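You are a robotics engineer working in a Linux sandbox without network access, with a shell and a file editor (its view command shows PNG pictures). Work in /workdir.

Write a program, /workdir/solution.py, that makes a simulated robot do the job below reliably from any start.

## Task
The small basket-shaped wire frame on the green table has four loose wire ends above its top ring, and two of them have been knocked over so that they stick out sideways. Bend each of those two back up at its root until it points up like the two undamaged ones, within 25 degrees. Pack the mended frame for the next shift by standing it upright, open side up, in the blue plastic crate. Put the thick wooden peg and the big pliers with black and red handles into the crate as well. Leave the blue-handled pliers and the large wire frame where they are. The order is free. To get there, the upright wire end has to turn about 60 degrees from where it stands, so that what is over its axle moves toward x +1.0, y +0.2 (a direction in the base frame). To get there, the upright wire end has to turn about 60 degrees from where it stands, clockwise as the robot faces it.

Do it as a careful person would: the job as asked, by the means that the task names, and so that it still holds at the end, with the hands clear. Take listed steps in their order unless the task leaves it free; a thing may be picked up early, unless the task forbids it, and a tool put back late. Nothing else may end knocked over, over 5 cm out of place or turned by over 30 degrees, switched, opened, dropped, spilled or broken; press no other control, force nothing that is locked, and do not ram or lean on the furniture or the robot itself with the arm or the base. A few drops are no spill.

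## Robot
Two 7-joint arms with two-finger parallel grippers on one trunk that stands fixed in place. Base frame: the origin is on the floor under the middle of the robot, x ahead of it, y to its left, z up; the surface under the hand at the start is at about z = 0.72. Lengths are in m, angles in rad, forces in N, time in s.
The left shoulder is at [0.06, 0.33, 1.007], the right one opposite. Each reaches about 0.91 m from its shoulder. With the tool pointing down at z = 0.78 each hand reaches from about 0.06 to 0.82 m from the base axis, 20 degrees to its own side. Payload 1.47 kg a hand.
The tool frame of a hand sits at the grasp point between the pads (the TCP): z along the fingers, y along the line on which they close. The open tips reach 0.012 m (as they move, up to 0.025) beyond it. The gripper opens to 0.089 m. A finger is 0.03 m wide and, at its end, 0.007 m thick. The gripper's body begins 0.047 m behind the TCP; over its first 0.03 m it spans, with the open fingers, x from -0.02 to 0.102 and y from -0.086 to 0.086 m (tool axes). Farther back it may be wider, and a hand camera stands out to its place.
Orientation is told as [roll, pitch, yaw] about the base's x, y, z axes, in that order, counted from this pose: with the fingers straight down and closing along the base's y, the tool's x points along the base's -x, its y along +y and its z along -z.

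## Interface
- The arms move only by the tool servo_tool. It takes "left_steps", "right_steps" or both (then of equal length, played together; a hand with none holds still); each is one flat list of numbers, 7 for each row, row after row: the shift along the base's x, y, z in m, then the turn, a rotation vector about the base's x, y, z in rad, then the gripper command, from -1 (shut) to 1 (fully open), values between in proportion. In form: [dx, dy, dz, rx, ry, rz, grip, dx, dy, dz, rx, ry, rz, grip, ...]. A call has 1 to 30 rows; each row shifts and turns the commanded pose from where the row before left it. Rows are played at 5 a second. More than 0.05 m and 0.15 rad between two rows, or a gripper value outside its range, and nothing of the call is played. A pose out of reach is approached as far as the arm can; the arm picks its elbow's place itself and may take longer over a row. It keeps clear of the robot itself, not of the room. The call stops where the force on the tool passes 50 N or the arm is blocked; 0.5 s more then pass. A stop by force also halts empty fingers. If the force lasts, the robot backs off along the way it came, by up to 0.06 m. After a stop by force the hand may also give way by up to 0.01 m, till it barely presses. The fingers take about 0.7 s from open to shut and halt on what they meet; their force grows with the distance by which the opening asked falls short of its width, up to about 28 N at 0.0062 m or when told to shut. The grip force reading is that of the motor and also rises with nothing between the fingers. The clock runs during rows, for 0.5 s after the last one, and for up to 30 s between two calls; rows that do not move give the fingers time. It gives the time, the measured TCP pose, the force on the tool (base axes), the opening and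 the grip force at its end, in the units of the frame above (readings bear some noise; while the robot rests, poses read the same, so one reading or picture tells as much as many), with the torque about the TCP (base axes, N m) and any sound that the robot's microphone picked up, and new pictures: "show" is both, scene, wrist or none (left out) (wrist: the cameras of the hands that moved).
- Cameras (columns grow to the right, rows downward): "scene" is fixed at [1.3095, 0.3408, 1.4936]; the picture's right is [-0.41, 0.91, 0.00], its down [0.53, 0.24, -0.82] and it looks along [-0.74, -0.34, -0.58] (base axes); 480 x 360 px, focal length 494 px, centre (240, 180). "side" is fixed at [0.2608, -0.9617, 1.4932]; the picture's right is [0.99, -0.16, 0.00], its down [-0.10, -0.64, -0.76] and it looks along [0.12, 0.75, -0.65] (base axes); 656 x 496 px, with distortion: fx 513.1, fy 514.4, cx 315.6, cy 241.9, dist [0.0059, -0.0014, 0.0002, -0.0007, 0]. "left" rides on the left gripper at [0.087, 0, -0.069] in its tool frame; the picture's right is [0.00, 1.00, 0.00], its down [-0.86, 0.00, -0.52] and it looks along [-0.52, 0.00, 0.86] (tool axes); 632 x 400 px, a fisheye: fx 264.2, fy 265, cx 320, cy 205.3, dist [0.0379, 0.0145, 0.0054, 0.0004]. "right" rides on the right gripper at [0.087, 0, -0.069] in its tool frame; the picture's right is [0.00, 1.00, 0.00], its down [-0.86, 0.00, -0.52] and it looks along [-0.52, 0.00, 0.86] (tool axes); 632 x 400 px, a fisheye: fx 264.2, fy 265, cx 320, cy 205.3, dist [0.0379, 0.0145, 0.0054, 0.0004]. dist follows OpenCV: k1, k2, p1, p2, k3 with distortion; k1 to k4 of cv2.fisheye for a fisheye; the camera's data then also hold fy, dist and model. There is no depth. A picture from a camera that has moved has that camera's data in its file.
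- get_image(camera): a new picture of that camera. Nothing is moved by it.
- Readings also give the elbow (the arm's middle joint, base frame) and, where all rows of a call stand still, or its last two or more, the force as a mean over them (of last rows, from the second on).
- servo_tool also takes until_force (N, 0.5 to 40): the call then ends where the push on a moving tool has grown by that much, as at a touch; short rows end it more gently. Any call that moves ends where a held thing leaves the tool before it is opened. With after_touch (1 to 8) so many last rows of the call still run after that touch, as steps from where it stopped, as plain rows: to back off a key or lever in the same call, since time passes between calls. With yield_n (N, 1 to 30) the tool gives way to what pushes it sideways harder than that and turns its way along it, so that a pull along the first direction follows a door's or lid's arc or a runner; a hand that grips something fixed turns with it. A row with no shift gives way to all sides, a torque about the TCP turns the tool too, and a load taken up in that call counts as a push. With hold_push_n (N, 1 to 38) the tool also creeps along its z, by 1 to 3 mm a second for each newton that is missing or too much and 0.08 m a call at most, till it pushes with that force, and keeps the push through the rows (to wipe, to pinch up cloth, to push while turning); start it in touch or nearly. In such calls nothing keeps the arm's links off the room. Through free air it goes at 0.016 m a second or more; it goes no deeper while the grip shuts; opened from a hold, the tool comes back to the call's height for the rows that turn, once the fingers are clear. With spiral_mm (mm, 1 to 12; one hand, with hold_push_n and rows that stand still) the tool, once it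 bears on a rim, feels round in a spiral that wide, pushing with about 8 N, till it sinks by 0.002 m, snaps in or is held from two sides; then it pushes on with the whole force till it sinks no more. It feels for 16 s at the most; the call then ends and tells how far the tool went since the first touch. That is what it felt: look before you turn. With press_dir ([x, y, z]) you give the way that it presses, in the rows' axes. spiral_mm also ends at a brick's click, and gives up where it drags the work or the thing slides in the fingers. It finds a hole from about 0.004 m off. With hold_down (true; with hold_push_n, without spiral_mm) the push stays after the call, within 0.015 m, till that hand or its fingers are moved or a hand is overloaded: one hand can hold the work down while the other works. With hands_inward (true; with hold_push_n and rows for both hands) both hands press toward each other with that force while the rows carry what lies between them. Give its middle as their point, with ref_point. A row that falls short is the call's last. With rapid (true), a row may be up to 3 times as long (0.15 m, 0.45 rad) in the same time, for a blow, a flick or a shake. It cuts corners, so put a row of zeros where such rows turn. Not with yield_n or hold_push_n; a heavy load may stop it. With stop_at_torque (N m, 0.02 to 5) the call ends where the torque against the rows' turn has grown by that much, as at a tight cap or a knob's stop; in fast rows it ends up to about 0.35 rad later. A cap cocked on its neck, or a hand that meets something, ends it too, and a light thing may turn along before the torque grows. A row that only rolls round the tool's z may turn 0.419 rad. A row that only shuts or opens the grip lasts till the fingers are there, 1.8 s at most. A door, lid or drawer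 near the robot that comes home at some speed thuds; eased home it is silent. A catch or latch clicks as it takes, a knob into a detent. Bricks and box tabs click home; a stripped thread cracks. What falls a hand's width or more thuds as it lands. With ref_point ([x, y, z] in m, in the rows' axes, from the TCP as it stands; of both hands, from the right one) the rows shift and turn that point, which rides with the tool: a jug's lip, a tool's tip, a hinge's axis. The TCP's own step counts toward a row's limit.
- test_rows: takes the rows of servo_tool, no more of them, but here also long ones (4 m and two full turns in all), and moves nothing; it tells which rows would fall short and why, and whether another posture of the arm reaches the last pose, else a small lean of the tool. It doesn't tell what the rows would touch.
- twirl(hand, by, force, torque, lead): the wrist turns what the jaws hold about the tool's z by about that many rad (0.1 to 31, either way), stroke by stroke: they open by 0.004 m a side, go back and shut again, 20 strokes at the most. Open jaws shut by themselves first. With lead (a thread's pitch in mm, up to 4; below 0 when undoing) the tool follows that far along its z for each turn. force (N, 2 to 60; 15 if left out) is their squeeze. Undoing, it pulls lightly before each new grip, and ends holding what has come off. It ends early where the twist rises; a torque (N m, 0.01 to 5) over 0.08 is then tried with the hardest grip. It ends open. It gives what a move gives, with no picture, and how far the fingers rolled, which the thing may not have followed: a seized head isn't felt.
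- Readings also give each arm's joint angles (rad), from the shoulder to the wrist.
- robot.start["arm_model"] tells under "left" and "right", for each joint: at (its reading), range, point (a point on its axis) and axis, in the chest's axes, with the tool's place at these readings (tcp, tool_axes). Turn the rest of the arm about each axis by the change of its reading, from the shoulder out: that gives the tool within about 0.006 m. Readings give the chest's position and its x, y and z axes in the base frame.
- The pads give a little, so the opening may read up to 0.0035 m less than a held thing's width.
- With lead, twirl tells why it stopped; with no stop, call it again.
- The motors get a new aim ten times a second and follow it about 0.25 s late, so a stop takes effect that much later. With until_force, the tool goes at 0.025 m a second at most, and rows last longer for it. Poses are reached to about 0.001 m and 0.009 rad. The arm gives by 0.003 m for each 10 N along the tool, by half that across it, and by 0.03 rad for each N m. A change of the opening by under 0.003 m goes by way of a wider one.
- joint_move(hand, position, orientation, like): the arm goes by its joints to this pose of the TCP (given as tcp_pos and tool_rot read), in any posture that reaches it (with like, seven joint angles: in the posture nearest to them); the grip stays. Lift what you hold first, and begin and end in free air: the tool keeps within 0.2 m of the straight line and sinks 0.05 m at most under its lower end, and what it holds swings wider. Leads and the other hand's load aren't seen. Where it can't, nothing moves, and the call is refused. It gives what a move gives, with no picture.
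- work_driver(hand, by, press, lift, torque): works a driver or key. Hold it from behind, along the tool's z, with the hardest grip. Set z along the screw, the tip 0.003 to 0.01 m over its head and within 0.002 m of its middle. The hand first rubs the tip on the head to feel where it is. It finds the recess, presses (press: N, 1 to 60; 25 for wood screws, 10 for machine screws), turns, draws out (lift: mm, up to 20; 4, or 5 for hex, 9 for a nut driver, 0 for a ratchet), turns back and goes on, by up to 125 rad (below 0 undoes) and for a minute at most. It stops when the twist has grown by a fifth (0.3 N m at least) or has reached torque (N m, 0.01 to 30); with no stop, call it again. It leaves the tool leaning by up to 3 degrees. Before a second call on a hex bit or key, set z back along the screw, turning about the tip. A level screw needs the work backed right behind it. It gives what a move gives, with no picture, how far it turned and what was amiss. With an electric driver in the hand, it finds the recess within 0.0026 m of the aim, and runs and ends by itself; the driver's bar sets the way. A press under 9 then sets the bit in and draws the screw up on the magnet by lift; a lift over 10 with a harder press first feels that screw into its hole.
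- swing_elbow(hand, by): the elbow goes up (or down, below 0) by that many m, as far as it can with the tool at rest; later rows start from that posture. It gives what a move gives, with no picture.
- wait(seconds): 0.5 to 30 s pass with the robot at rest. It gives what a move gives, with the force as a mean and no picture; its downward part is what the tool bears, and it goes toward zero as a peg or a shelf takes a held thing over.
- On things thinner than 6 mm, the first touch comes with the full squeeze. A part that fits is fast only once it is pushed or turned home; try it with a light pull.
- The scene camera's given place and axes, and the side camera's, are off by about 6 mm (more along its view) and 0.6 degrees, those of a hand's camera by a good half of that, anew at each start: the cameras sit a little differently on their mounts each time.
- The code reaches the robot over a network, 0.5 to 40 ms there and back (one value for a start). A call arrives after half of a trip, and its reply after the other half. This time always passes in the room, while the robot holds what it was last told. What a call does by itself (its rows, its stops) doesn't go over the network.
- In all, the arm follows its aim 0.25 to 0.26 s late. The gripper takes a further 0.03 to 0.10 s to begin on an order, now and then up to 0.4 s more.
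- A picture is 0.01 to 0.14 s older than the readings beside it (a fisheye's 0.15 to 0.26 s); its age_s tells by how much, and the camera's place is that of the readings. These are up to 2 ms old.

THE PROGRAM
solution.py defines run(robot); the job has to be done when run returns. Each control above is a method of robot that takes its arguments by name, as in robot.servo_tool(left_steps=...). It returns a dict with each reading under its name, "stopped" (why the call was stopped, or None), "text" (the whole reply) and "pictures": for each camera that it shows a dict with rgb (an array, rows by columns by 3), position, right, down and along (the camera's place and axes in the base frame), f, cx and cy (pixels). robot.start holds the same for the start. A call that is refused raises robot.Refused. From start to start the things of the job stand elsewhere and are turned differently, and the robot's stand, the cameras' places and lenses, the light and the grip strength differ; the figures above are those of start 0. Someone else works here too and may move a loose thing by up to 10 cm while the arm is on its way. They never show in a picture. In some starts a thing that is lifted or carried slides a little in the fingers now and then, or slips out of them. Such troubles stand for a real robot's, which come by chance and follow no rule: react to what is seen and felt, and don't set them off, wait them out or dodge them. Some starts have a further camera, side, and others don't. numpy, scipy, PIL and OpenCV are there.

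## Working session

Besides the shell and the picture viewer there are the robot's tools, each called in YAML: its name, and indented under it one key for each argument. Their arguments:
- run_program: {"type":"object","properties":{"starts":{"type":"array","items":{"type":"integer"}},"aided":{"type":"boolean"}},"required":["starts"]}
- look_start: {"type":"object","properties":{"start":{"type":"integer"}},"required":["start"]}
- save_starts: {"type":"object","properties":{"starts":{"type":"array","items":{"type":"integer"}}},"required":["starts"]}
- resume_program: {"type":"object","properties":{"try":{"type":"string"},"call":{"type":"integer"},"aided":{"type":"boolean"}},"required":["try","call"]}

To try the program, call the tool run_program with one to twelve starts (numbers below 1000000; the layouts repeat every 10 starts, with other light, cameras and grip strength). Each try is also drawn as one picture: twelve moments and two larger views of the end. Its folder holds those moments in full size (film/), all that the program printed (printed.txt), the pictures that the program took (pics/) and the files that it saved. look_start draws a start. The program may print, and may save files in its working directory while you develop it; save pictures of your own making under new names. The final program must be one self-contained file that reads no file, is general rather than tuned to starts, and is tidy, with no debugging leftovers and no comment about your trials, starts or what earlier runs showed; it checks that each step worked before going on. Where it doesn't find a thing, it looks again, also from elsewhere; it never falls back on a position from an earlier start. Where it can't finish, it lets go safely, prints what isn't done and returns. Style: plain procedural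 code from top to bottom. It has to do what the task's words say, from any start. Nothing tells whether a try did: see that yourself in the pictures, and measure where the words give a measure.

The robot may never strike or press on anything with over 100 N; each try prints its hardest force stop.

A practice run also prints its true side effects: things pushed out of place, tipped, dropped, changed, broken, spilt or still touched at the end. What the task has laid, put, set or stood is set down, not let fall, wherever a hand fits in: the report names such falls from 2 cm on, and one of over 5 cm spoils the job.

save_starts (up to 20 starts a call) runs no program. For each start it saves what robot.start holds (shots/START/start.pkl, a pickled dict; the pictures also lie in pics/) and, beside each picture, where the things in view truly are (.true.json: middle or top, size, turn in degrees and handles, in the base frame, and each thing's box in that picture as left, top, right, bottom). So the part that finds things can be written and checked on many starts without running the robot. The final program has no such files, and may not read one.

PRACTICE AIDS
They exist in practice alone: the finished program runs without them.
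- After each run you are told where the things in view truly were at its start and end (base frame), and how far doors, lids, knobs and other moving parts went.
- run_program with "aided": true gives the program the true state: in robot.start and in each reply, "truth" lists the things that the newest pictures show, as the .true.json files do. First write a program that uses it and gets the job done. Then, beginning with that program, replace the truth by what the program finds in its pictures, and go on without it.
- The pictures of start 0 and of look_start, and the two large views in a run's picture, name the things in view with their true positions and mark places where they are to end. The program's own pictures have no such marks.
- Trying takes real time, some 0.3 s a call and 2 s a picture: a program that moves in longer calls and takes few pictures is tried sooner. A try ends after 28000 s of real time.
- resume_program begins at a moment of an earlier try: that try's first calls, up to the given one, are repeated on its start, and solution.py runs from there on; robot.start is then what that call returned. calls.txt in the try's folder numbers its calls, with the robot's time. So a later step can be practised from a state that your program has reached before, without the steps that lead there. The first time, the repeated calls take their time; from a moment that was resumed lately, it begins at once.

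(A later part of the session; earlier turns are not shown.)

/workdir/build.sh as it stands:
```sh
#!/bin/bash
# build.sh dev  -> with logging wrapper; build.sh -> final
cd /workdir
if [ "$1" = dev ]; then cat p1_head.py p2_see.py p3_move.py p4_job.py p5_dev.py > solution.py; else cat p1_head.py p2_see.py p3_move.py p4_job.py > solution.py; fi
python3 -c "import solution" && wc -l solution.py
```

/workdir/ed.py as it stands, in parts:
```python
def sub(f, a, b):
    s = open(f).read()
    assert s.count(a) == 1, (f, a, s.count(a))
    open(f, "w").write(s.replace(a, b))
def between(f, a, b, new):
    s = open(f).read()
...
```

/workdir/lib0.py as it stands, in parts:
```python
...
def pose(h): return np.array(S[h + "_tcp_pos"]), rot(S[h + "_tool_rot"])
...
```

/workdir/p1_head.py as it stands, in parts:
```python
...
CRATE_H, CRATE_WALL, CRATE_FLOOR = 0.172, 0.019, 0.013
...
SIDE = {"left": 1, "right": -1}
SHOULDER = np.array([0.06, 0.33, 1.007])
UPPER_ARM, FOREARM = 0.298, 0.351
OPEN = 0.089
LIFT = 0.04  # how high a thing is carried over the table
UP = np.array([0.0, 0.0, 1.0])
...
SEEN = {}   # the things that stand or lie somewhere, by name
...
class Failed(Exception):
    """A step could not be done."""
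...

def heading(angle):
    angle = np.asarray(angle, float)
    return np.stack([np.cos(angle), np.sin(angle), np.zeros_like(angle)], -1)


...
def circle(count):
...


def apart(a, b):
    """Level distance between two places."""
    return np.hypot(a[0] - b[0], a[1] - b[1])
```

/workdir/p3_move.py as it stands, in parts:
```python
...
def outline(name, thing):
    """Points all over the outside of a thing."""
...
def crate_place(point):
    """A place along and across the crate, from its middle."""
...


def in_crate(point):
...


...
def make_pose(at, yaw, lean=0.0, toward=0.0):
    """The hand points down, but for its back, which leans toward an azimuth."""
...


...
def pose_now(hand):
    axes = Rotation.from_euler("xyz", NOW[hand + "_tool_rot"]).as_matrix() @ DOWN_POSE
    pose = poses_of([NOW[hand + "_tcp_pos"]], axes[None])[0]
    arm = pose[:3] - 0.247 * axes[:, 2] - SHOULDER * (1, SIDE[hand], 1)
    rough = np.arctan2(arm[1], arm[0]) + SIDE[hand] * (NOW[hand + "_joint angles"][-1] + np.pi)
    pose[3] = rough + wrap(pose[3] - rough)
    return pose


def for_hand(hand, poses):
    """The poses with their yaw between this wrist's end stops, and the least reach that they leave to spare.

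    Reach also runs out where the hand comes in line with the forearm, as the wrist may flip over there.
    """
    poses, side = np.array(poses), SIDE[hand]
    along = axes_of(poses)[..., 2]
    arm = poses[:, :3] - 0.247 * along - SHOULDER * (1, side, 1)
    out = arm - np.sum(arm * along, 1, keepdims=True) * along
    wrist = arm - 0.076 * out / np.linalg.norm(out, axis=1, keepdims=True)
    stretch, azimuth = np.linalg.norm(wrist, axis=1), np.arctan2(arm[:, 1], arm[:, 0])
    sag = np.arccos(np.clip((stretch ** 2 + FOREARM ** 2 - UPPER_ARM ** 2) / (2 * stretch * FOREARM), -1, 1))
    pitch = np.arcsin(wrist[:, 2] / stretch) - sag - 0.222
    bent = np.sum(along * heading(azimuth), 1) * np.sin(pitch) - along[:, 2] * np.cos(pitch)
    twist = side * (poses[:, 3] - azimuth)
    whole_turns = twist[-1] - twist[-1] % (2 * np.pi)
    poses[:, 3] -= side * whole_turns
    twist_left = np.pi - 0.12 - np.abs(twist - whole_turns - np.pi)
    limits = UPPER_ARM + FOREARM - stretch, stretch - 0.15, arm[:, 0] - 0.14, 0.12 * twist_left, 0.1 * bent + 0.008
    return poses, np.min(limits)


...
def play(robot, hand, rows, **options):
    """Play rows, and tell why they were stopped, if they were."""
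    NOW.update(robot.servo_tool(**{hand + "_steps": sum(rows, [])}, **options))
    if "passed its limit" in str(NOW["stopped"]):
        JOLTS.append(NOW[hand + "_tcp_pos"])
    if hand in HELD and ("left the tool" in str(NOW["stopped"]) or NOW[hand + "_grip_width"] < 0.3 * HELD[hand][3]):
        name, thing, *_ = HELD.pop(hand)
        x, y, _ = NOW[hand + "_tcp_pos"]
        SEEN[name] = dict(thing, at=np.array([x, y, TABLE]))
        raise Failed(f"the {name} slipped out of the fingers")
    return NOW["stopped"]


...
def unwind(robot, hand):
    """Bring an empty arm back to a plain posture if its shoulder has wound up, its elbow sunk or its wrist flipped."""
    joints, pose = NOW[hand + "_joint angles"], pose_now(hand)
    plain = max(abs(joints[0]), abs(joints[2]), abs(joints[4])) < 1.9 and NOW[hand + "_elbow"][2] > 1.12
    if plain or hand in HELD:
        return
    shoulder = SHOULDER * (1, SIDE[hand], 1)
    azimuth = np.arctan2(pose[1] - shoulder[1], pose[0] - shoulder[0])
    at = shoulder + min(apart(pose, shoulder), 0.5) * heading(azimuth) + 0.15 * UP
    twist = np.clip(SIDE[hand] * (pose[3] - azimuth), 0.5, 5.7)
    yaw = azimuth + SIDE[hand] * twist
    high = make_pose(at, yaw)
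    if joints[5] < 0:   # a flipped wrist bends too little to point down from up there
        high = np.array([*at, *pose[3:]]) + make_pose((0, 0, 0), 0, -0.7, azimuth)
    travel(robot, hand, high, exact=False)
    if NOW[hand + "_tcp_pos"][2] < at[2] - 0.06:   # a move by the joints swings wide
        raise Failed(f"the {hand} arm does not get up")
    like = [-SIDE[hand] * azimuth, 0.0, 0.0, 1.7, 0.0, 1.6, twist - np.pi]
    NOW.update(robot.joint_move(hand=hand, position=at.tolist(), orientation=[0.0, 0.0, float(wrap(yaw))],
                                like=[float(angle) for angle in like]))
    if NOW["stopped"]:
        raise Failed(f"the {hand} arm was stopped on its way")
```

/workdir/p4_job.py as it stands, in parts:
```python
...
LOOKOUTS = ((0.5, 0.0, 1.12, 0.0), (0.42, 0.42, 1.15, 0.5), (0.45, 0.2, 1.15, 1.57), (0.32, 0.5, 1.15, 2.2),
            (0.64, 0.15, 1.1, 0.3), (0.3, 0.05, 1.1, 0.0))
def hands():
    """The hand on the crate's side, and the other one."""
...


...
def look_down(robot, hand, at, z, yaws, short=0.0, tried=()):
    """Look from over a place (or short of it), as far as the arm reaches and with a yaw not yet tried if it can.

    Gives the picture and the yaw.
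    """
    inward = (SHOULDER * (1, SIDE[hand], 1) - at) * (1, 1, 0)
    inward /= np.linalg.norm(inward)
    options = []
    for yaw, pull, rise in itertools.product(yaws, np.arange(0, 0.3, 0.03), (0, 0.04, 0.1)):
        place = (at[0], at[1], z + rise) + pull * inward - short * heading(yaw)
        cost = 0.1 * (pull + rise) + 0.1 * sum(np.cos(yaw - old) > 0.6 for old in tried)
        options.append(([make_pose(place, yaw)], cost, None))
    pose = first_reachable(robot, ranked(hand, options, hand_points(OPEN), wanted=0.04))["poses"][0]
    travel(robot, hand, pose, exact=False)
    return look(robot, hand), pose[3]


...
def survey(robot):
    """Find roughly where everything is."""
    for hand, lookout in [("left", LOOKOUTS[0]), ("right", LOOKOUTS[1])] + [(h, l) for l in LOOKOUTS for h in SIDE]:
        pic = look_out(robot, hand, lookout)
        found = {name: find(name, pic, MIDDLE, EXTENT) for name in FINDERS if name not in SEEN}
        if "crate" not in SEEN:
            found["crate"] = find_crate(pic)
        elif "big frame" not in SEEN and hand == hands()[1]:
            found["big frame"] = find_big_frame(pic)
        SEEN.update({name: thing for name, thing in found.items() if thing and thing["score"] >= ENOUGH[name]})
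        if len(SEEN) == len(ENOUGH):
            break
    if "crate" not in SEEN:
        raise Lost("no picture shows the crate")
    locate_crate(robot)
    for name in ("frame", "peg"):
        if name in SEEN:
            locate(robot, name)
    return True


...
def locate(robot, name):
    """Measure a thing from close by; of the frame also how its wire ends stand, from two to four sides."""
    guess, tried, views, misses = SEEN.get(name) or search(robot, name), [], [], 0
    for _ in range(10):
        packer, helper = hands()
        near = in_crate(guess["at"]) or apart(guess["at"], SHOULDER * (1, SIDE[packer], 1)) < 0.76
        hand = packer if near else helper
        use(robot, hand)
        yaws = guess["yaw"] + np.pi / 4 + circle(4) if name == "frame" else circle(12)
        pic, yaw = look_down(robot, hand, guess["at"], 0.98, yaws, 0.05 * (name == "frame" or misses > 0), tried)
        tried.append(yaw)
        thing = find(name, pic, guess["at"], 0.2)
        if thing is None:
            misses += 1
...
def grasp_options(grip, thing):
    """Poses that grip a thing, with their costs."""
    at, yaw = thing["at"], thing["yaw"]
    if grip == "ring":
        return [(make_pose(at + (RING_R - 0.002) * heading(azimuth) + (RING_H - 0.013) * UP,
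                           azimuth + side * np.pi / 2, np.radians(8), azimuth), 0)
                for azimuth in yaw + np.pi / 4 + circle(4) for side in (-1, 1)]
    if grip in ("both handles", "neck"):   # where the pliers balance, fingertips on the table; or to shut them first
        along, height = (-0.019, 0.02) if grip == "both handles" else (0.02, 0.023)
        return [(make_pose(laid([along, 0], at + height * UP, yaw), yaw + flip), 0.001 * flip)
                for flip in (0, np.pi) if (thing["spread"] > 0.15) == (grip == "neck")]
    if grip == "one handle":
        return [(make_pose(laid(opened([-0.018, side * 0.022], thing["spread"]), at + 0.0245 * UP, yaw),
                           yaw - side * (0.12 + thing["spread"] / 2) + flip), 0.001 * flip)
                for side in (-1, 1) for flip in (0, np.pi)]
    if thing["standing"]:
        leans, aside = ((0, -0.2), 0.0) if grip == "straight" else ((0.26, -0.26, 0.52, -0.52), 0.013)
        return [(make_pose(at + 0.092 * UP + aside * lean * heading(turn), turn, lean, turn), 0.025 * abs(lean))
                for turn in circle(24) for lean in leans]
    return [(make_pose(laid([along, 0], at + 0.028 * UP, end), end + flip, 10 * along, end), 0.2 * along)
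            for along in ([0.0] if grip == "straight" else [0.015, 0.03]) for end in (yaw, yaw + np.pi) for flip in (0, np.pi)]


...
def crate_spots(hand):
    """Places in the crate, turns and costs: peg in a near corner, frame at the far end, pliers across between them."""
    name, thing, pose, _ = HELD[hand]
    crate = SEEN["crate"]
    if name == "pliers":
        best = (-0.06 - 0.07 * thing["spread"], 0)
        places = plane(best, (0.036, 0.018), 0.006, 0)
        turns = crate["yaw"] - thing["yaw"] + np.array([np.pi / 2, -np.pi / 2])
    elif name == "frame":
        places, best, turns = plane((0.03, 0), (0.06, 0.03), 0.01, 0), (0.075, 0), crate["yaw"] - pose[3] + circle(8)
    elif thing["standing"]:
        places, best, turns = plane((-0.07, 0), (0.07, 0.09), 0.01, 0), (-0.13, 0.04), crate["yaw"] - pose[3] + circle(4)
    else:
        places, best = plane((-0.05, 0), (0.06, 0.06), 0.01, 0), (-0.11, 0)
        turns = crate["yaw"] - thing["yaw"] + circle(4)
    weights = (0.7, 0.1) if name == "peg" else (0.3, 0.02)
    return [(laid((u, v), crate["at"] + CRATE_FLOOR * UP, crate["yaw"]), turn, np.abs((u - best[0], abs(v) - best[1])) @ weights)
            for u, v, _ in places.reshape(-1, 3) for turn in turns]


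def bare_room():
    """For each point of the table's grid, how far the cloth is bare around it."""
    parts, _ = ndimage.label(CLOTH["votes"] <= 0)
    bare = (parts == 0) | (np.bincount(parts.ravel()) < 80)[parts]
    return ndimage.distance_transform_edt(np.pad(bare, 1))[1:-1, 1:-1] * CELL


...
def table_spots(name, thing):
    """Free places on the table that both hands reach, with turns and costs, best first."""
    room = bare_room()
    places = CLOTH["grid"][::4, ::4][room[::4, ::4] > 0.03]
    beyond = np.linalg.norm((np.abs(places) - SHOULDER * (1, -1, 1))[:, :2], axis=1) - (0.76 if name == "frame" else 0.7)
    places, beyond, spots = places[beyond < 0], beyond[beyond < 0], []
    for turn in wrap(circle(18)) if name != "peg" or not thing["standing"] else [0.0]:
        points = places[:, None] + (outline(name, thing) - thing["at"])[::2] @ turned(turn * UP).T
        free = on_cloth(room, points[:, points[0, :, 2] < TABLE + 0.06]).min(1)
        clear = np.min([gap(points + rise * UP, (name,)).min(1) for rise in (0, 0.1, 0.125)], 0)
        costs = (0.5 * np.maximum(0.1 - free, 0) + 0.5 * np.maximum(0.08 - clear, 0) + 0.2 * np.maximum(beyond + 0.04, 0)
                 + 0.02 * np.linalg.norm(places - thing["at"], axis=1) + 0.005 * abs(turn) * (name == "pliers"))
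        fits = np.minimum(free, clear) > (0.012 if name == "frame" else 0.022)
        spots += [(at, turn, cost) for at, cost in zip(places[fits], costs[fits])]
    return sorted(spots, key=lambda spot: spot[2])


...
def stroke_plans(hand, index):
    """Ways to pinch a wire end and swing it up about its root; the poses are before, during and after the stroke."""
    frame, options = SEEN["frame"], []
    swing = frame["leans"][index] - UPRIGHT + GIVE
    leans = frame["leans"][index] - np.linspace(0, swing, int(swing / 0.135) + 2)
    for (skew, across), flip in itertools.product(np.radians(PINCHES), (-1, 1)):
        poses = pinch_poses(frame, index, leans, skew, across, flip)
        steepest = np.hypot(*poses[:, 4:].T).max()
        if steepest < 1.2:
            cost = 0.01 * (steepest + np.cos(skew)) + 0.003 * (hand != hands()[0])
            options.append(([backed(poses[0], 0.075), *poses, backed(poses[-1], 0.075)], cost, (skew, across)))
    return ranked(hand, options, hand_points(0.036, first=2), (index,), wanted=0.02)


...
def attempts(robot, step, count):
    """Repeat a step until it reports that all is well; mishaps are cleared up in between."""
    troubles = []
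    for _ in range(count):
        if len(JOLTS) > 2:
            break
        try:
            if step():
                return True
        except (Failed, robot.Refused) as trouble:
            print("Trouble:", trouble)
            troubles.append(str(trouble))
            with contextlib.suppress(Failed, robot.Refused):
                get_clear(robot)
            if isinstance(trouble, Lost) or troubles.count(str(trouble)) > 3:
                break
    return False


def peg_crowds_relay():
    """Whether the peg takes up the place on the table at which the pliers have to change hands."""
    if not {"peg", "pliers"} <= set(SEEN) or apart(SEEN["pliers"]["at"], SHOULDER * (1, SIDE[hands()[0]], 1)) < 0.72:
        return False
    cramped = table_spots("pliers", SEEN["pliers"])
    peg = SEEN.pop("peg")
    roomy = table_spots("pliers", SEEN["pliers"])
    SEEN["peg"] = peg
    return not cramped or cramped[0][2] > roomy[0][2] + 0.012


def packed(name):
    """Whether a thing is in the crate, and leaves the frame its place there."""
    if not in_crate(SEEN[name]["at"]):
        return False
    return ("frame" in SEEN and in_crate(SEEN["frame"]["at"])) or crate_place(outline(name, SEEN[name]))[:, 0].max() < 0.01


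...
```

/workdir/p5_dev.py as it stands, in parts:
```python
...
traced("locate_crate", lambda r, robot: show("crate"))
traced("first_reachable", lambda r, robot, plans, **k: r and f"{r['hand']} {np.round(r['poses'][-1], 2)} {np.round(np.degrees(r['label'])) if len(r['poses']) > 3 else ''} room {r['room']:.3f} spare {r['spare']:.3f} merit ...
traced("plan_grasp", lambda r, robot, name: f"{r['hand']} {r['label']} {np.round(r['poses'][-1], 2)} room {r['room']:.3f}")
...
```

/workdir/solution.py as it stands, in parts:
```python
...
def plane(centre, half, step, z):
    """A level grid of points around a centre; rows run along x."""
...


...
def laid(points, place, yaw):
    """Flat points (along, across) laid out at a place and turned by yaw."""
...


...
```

```bash
cd /workdir && awk 'length > 120 {print FILENAME":"FNR": "length}' p1_head.py p2_see.py p3_move.py p4_job.py; cat ed.py; python3 -m pyflakes solution.py 2>&1 | head; python3 -m pycodestyle --max-line-length=120 p4_job.py 2>&1 | head; cat t15.py | head -60
```

```text
p4_job.py:206: 127
p4_job.py:280: 121
p4_job.py:285: 129
p4_job.py:305: 121
p4_job.py:311: 121
p4_job.py:534: 123
def sub(f, a, b):
    s = open(f).read()
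    assert s.count(a) == 1, (f, a, s.count(a))
    open(f, "w").write(s.replace(a, b))
def between(f, a, b, new):
    s = open(f).read()
    i = s.index(a); j = s.index(b, i)
    open(f, "w").write(s[:i] + new + s[j:])
python3.13: No module named pyflakes
python3.13: No module named pycodestyle
exec(open('/workdir/dev.py').read())
import sys
class Fake:
    def test_rows(s,**k): return {}
def use(*a): pass
def setup(s):
    D=data(s)
    for st in (NOW,ASKED,SEEN,HELD,CLOTH): st.clear()
    NOW.update(pickle.load(open('/workdir/shots/0/start.pkl','rb'))); ASKED.update(left=OPEN,right=OPEN)
    CLOTH["grid"] = plane(MIDDLE, EXTENT, CELL, TABLE); CLOTH["votes"] = np.zeros(CLOTH["grid"].shape[:2])
    P=D['pics']; tag=lambda t:[p for p in P if p['tag']==t]
    SEEN['crate']=find_crate(tag('crate')[0]); SEEN['big frame']=find_big_frame(P[0])
    for n in FINDERS:
        p=tag(n)[0]; SEEN[n]=find(n,p,np.array([*p['pose'][0][:2],TABLE]),0.25)
    f=SEEN['frame']; f['yaw'],f['leans'],f['sure']=find_ends([(p,fit_rings(p,[f['at']])['foot']) for p in tag('frame')[:2]])
    for pic in P[:2]+tag('frame')[:2]+tag('peg')[:1]+tag('pliers')[:1]:
        pixels = project(pic, CLOTH["grid"])
        green, shown = (ndimage.minimum_filter(sample(layer, pixels), 5) > 0.5 for layer in (pic["green"] * (ndimage.maximum_filter(pic["ridge"], 3) < 0.06), pic["valid"]))
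        CLOTH["votes"] += (green - 0.3 * shown) / np.sum((CLOTH["grid"] - pic["position"]) ** 2, -1)
    for n in FINDERS: CLOTH["votes"][gap(CLOTH["grid"], set(SEEN) - {n}) < 0.035] = 1000

def goto(hand,p):
    NOW[hand+'_tcp_pos']=list(p[:3]); POSE[hand]=np.array(p)
POSE={}
def pose_now(h): return POSE[h].copy()
WAY=[]
def glide(robot,hand,poses,*a,**k):
    WAY.append((hand,poses_along(pose_now(hand),poses,0.02))); goto(hand,poses[-1])
def set_fingers(robot,h,*o): ASKED[h]=o[-1]
def confirm_crate(*a): pass
def fake_pick(n):
    pl=plan_grasp(Fake(),n); h=pl['hand']; on=pl['poses'][-1]
    HELD[h]=n,SEEN.pop(n),on,{'ring':.004,'straight':.04,'aslant':.04,'neck':.04,'both handles':.061,'one handle':.018}[pl['label']]; goto(h,shifted(on,LIFT*UP)); ASKED[h]=0
    return h,f" | {n[:3]} {h[0]} {pl['label'][:3]} {pl['room']:.3f}"
_fr=first_reachable
def first_reachable(robot,plans,needed=True):
    LASTP[0]=_fr(robot,plans,needed); return LASTP[0]
LASTP=[None]
def fake_put(h,spots,draw):
    n=HELD[h][0]; WAY.clear(); t=time.time(); g=glide
    def gl(robot,hand,poses,*a,**k):
        g(robot,hand,poses); return 'touch' if k.get('until_force')==3 else None
    globals()['glide']=gl
    put(Fake(),h,spots); globals()['glide']=g
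    pts=np.vstack([w for _,w in WAY[:-3]]); z0=pts[0,2]
    for q in pts: draw([q[:3]],(0,200,0) if q[2]<z0+.02 else (255,0,255))
    draw(outline(n,SEEN[n]),(0,0,255) if n!='frame' else (0,255,255))
    at=SEEN[n]['at']; r=f" > {'C'+str(np.round(crate_place(at),2)) if in_crate(at) else np.round(at[:2],2)} r{LASTP[0]["room"]:.3f} zmax {pts[:,2].max()-z0+LIFT:.2f} turn {abs(pts[-1,3]-pts[0,3]):.1f} {time.time()-t:.0f}s"
    return r
if __name__=='__main__':
  ims=[]
  for s in map(int,sys.argv[1:]):
    setup(20+s); POSE.update(left=make_pose((.3,.56,1.12),1.4),right=make_pose((.3,-.56,1.12),-1.4))
    im=np.repeat((np.minimum(bare_room()/0.01,1)*160).astype(np.uint8)[...,None],3,-1); im=cv2.resize(im,None,fx=2,fy=2,interpolation=0)
    def draw(pts,c):
        for q in pts: cv2.circle(im,tuple(np.round((q-CLOTH['grid'][0,0])[[1,0]]/CELL*2).astype(int)),1,c,-1)
    for n in FINDERS: draw(outline(n,SEEN[n]),(255,255,255))
    msg=f'L{s%10}'
    try:
      def pick(robot,n):
```

```bash
cd /workdir && mkdir -p bak && for f in p1_head p2_see p3_move p4_job p5_dev; do cp $f.py bak/${f}_030.py; done && python3 - <<'E'
from ed import *
import re
f='p1_head.py'
sub(f,'''def heading(angle):''','''class Slipped(Failed):
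    """A thing has left the fingers."""


def heading(angle):''')
sub(f,'''    return np.hypot(a[0] - b[0], a[1] - b[1])
''','''    return np.hypot(a[0] - b[0], a[1] - b[1])


def shoulder(hand):
    return SHOULDER * (1, SIDE[hand], 1)
''')
f='p3_move.py'
sub(f,'arm = pose[:3] - 0.247 * axes[:, 2] - SHOULDER * (1, SIDE[hand], 1)','arm = pose[:3] - WRIST_BACK * axes[:, 2] - shoulder(hand)')
sub(f,'arm = poses[:, :3] - 0.247 * along - SHOULDER * (1, side, 1)','arm = poses[:, :3] - WRIST_BACK * along - shoulder(hand)')
sub(f,'wrist = arm - 0.076 * out','wrist = arm - WRIST_ASIDE * out')
sub(f,'''    shoulder = SHOULDER * (1, SIDE[hand], 1)
    azimuth = np.arctan2(pose[1] - shoulder[1], pose[0] - shoulder[0])
    at = shoulder + min(apart(pose, shoulder), 0.5) * heading(azimuth) + 0.15 * UP
''','''    base = shoulder(hand)
    azimuth = np.arctan2(pose[1] - base[1], pose[0] - base[0])
    at = base + min(apart(pose, base), 0.5) * heading(azimuth) + 0.15 * UP
''')
sub(f,'raise Failed(f"the {name} slipped out of the fingers")','raise Slipped(f"the {name} slipped out of the fingers")')
sub('p1_head.py','UPPER_ARM, FOREARM = 0.298, 0.351\n','UPPER_ARM, FOREARM = 0.298, 0.351\nWRIST_BACK, WRIST_ASIDE = 0.247, 0.076  # from the TCP to the forearm\'s end, along and across the tool\n')
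f='p4_job.py'
sub(f,'inward = (SHOULDER * (1, SIDE[hand], 1) - at) * (1, 1, 0)','inward = (shoulder(hand) - at) * (1, 1, 0)')
sub(f,'apart(guess["at"], SHOULDER * (1, SIDE[packer], 1)) < 0.76','apart(guess["at"], shoulder(packer)) < 0.76')
sub(f,'apart(SEEN["pliers"]["at"], SHOULDER * (1, SIDE[hands()[0]], 1)) < 0.72','apart(SEEN["pliers"]["at"], shoulder(hands()[0])) < 0.72')
sub(f,'''    return [(make_pose(laid([along, 0], at + 0.028 * UP, end), end + flip, 10 * along, end), 0.2 * along)
            for along in ([0.0] if grip == "straight" else [0.015, 0.03]) for end in (yaw, yaw + np.pi) for flip in (0, np.pi)]
''','''    alongs = [0.0] if grip == "straight" else [0.015, 0.03]
    return [(make_pose(laid([along, 0], at + 0.028 * UP, end), end + flip, 10 * along, end), 0.2 * along)
            for along in alongs for end in (yaw, yaw + np.pi) for flip in (0, np.pi)]
''')
between(f,'''    elif name == "frame":
        places, best, turns = plane((0.03, 0)''','def bare_room','''    elif name == "frame":
        places, best = plane((0.03, 0), (0.06, 0.03), 0.01, 0), (0.075, 0)
        turns = crate["yaw"] - pose[3] + circle(8)
    elif thing["standing"]:
        places, best = plane((-0.07, 0), (0.07, 0.09), 0.01, 0), (-0.13, 0.04)
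        turns = crate["yaw"] - pose[3] + circle(4)
    else:
        places, best = plane((-0.05, 0), (0.06, 0.06), 0.01, 0), (-0.11, 0)
        turns = crate["yaw"] - thing["yaw"] + circle(4)
    floor, weights = crate["at"] + CRATE_FLOOR * UP, (0.7, 0.1) if name == "peg" else (0.3, 0.02)
    return [(laid((u, v), floor, crate["yaw"]), turn, np.abs((u - best[0], abs(v) - best[1])) @ weights)
            for u, v, _ in places.reshape(-1, 3) for turn in turns]


''')
sub(f,'''    beyond = np.linalg.norm((np.abs(places) - SHOULDER * (1, -1, 1))[:, :2], axis=1) - (0.76 if name == "frame" else 0.7)
''','''    beyond = np.maximum(*(apart(places.T, shoulder(hand)) for hand in SIDE)) - (0.76 if name == "frame" else 0.7)
''')
sub(f,'''        costs = (0.5 * np.maximum(0.1 - free, 0) + 0.5 * np.maximum(0.08 - clear, 0) + 0.2 * np.maximum(beyond + 0.04, 0)
                 + 0.02 * np.linalg.norm(places - thing["at"], axis=1) + 0.005 * abs(turn) * (name == "pliers"))
''','''        costs = (0.5 * np.maximum(0.1 - free, 0) + 0.5 * np.maximum(0.08 - clear, 0)
                 + 0.2 * np.maximum(beyond + 0.04, 0) + 0.02 * np.linalg.norm(places - thing["at"], axis=1)
                 + 0.005 * abs(turn) * (name == "pliers"))
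''')
sub(f,'''    return ("frame" in SEEN and in_crate(SEEN["frame"]["at"])) or crate_place(outline(name, SEEN[name]))[:, 0].max() < 0.01
''','''    if "frame" in SEEN and in_crate(SEEN["frame"]["at"]):
        return True
    return crate_place(outline(name, SEEN[name]))[:, 0].max() < 0.01
''')
sub(f,'cost, (skew, across)))','cost, None))')
sub(f,'''            if isinstance(trouble, Lost) or troubles.count(str(trouble)) > 3:
''','''            if isinstance(trouble, Lost) or (troubles.count(str(trouble)) > 3 and not isinstance(trouble, Slipped)):
''')
sub(f,'''    for hand, lookout in [("left", LOOKOUTS[0]), ("right", LOOKOUTS[1])] + [(h, l) for l in LOOKOUTS for h in SIDE]:
''','''    for lookout, hand in [(LOOKOUTS[0], "left"), (LOOKOUTS[1], "right"), *itertools.product(LOOKOUTS, SIDE)]:
''')
sub('p5_dev.py',''' {np.round(np.degrees(r['label'])) if len(r['poses']) > 3 else ''}''','')
E
./build.sh && awk 'length > 120 {print FILENAME":"FNR": "length}' solution.py; grep -n "SHOULDER" solution.py; sed -n 76,92p solution.py; python3 t15.py 0 3 5 2>&1 | tail -5
```

```text
1397 solution.py
24:SHOULDER = np.array([0.06, 0.33, 1.007])
84:    return SHOULDER * (1, SIDE[hand], 1)


def apart(a, b):
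    """Level distance between two places."""
    return np.hypot(a[0] - b[0], a[1] - b[1])


def shoulder(hand):
    return SHOULDER * (1, SIDE[hand], 1)


# ---------------------------------------------------------------- cameras

def project(pic, points):
    """Pixel places of points in the base frame."""
    d = np.asarray(points, float) - pic["position"]
    x, y, z = d @ pic["right"], d @ pic["down"], d @ pic["along"]
Traceback (most recent call last):
  File "/workdir/t15.py", line 71, in <module>
    h,m=fake_pick('frame'); msg+=m+fake_put(h,sp,draw); msg+=' '+str([[(p['hand'][0],int(np.degrees(p['label'][0])),round(p['room'],3),round(p['spare'],3)) for p in sorted(stroke_plans('left',i)+stroke_plans('right',i),key=lambda p:-p['merit'])[:1]] for i in b]).replace('np.float64',''); SEEN['frame']['leans']=np.full(4,UPRIGHT); msg+='\n  '; continue
                                                                                                    ~~~~~~~~~~^^^
TypeError: 'NoneType' object is not subscriptable
```

```bash
cd /workdir && sed -i "s/int(np.degrees(p\['label'\]\[0\])),//" t15.py && timeout 560 python3 t15.py 0 3 5 2>&1 | tail -12
```

```text
L0 | peg l str 0.025 > C[-0.13 -0.04] r0.009 zmax 0.24 turn 1.8 1s | pli r one 0.008 > [ 0.43 -0.26] r0.025 zmax 0.04 turn 0.0 0s | pli l bot 0.025 > C[-0.05 -0.01] r0.012 zmax 0.24 turn 0.1 0s
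   spots 12 2s | fra l rin 0.012 > [ 0.57 -0.2 ] r0.025 zmax 0.04 turn 0.3 0s [[('l', 0.02, (0.024))], [('r', (0.017), (0.057))]]
   | fra l rin 0.009 > C[ 0.07 -0.  ] r0.022 zmax 0.22 turn 0.2 0s
L3 | pli r one 0.025 > [ 0.41 -0.22] r0.025 zmax 0.04 turn 0.7 0s | pli l bot 0.025 > C[-0.06 -0.01] r0.014 zmax 0.24 turn 0.2 0s
   spots 12 9s | fra l rin 0.014 > [ 0.43 -0.12] r0.025 zmax 0.04 turn 1.0 0s [[('l', 0.02, (0.021))], [('r', 0.02, (0.047))]]
   | fra l rin 0.009 > C[ 0.07 -0.  ] r0.025 zmax 0.22 turn 3.2 1s | peg l str 0.025 > C[-0.13 -0.02] r0.021 zmax 0.24 turn 2.1 1s
L5 | peg l str 0.025 > C[-0.13 -0.04] r0.009 zmax 0.24 turn 1.7 1s | pli r one 0.023 > [ 0.43 -0.24] r0.025 zmax 0.04 turn 2.8 1s | pli l bot 0.025 > C[-0.05 -0.01] r0.012 zmax 0.24 turn 2.7 1s
   spots 12 3s | fra l rin 0.014 > [ 0.57 -0.18] r0.025 zmax 0.04 turn 0.7 0s [[('l', 0.02, (0.026))], [('r', (0.017), (0.052))]]
   | fra l rin 0.009 > C[ 0.07 -0.  ] r0.022 zmax 0.22 turn 0.0 0s
```

```bash
cd /workdir && ./build.sh && cp solution.py bak/solution_final_a.py
```

```text
1397 solution.py
```

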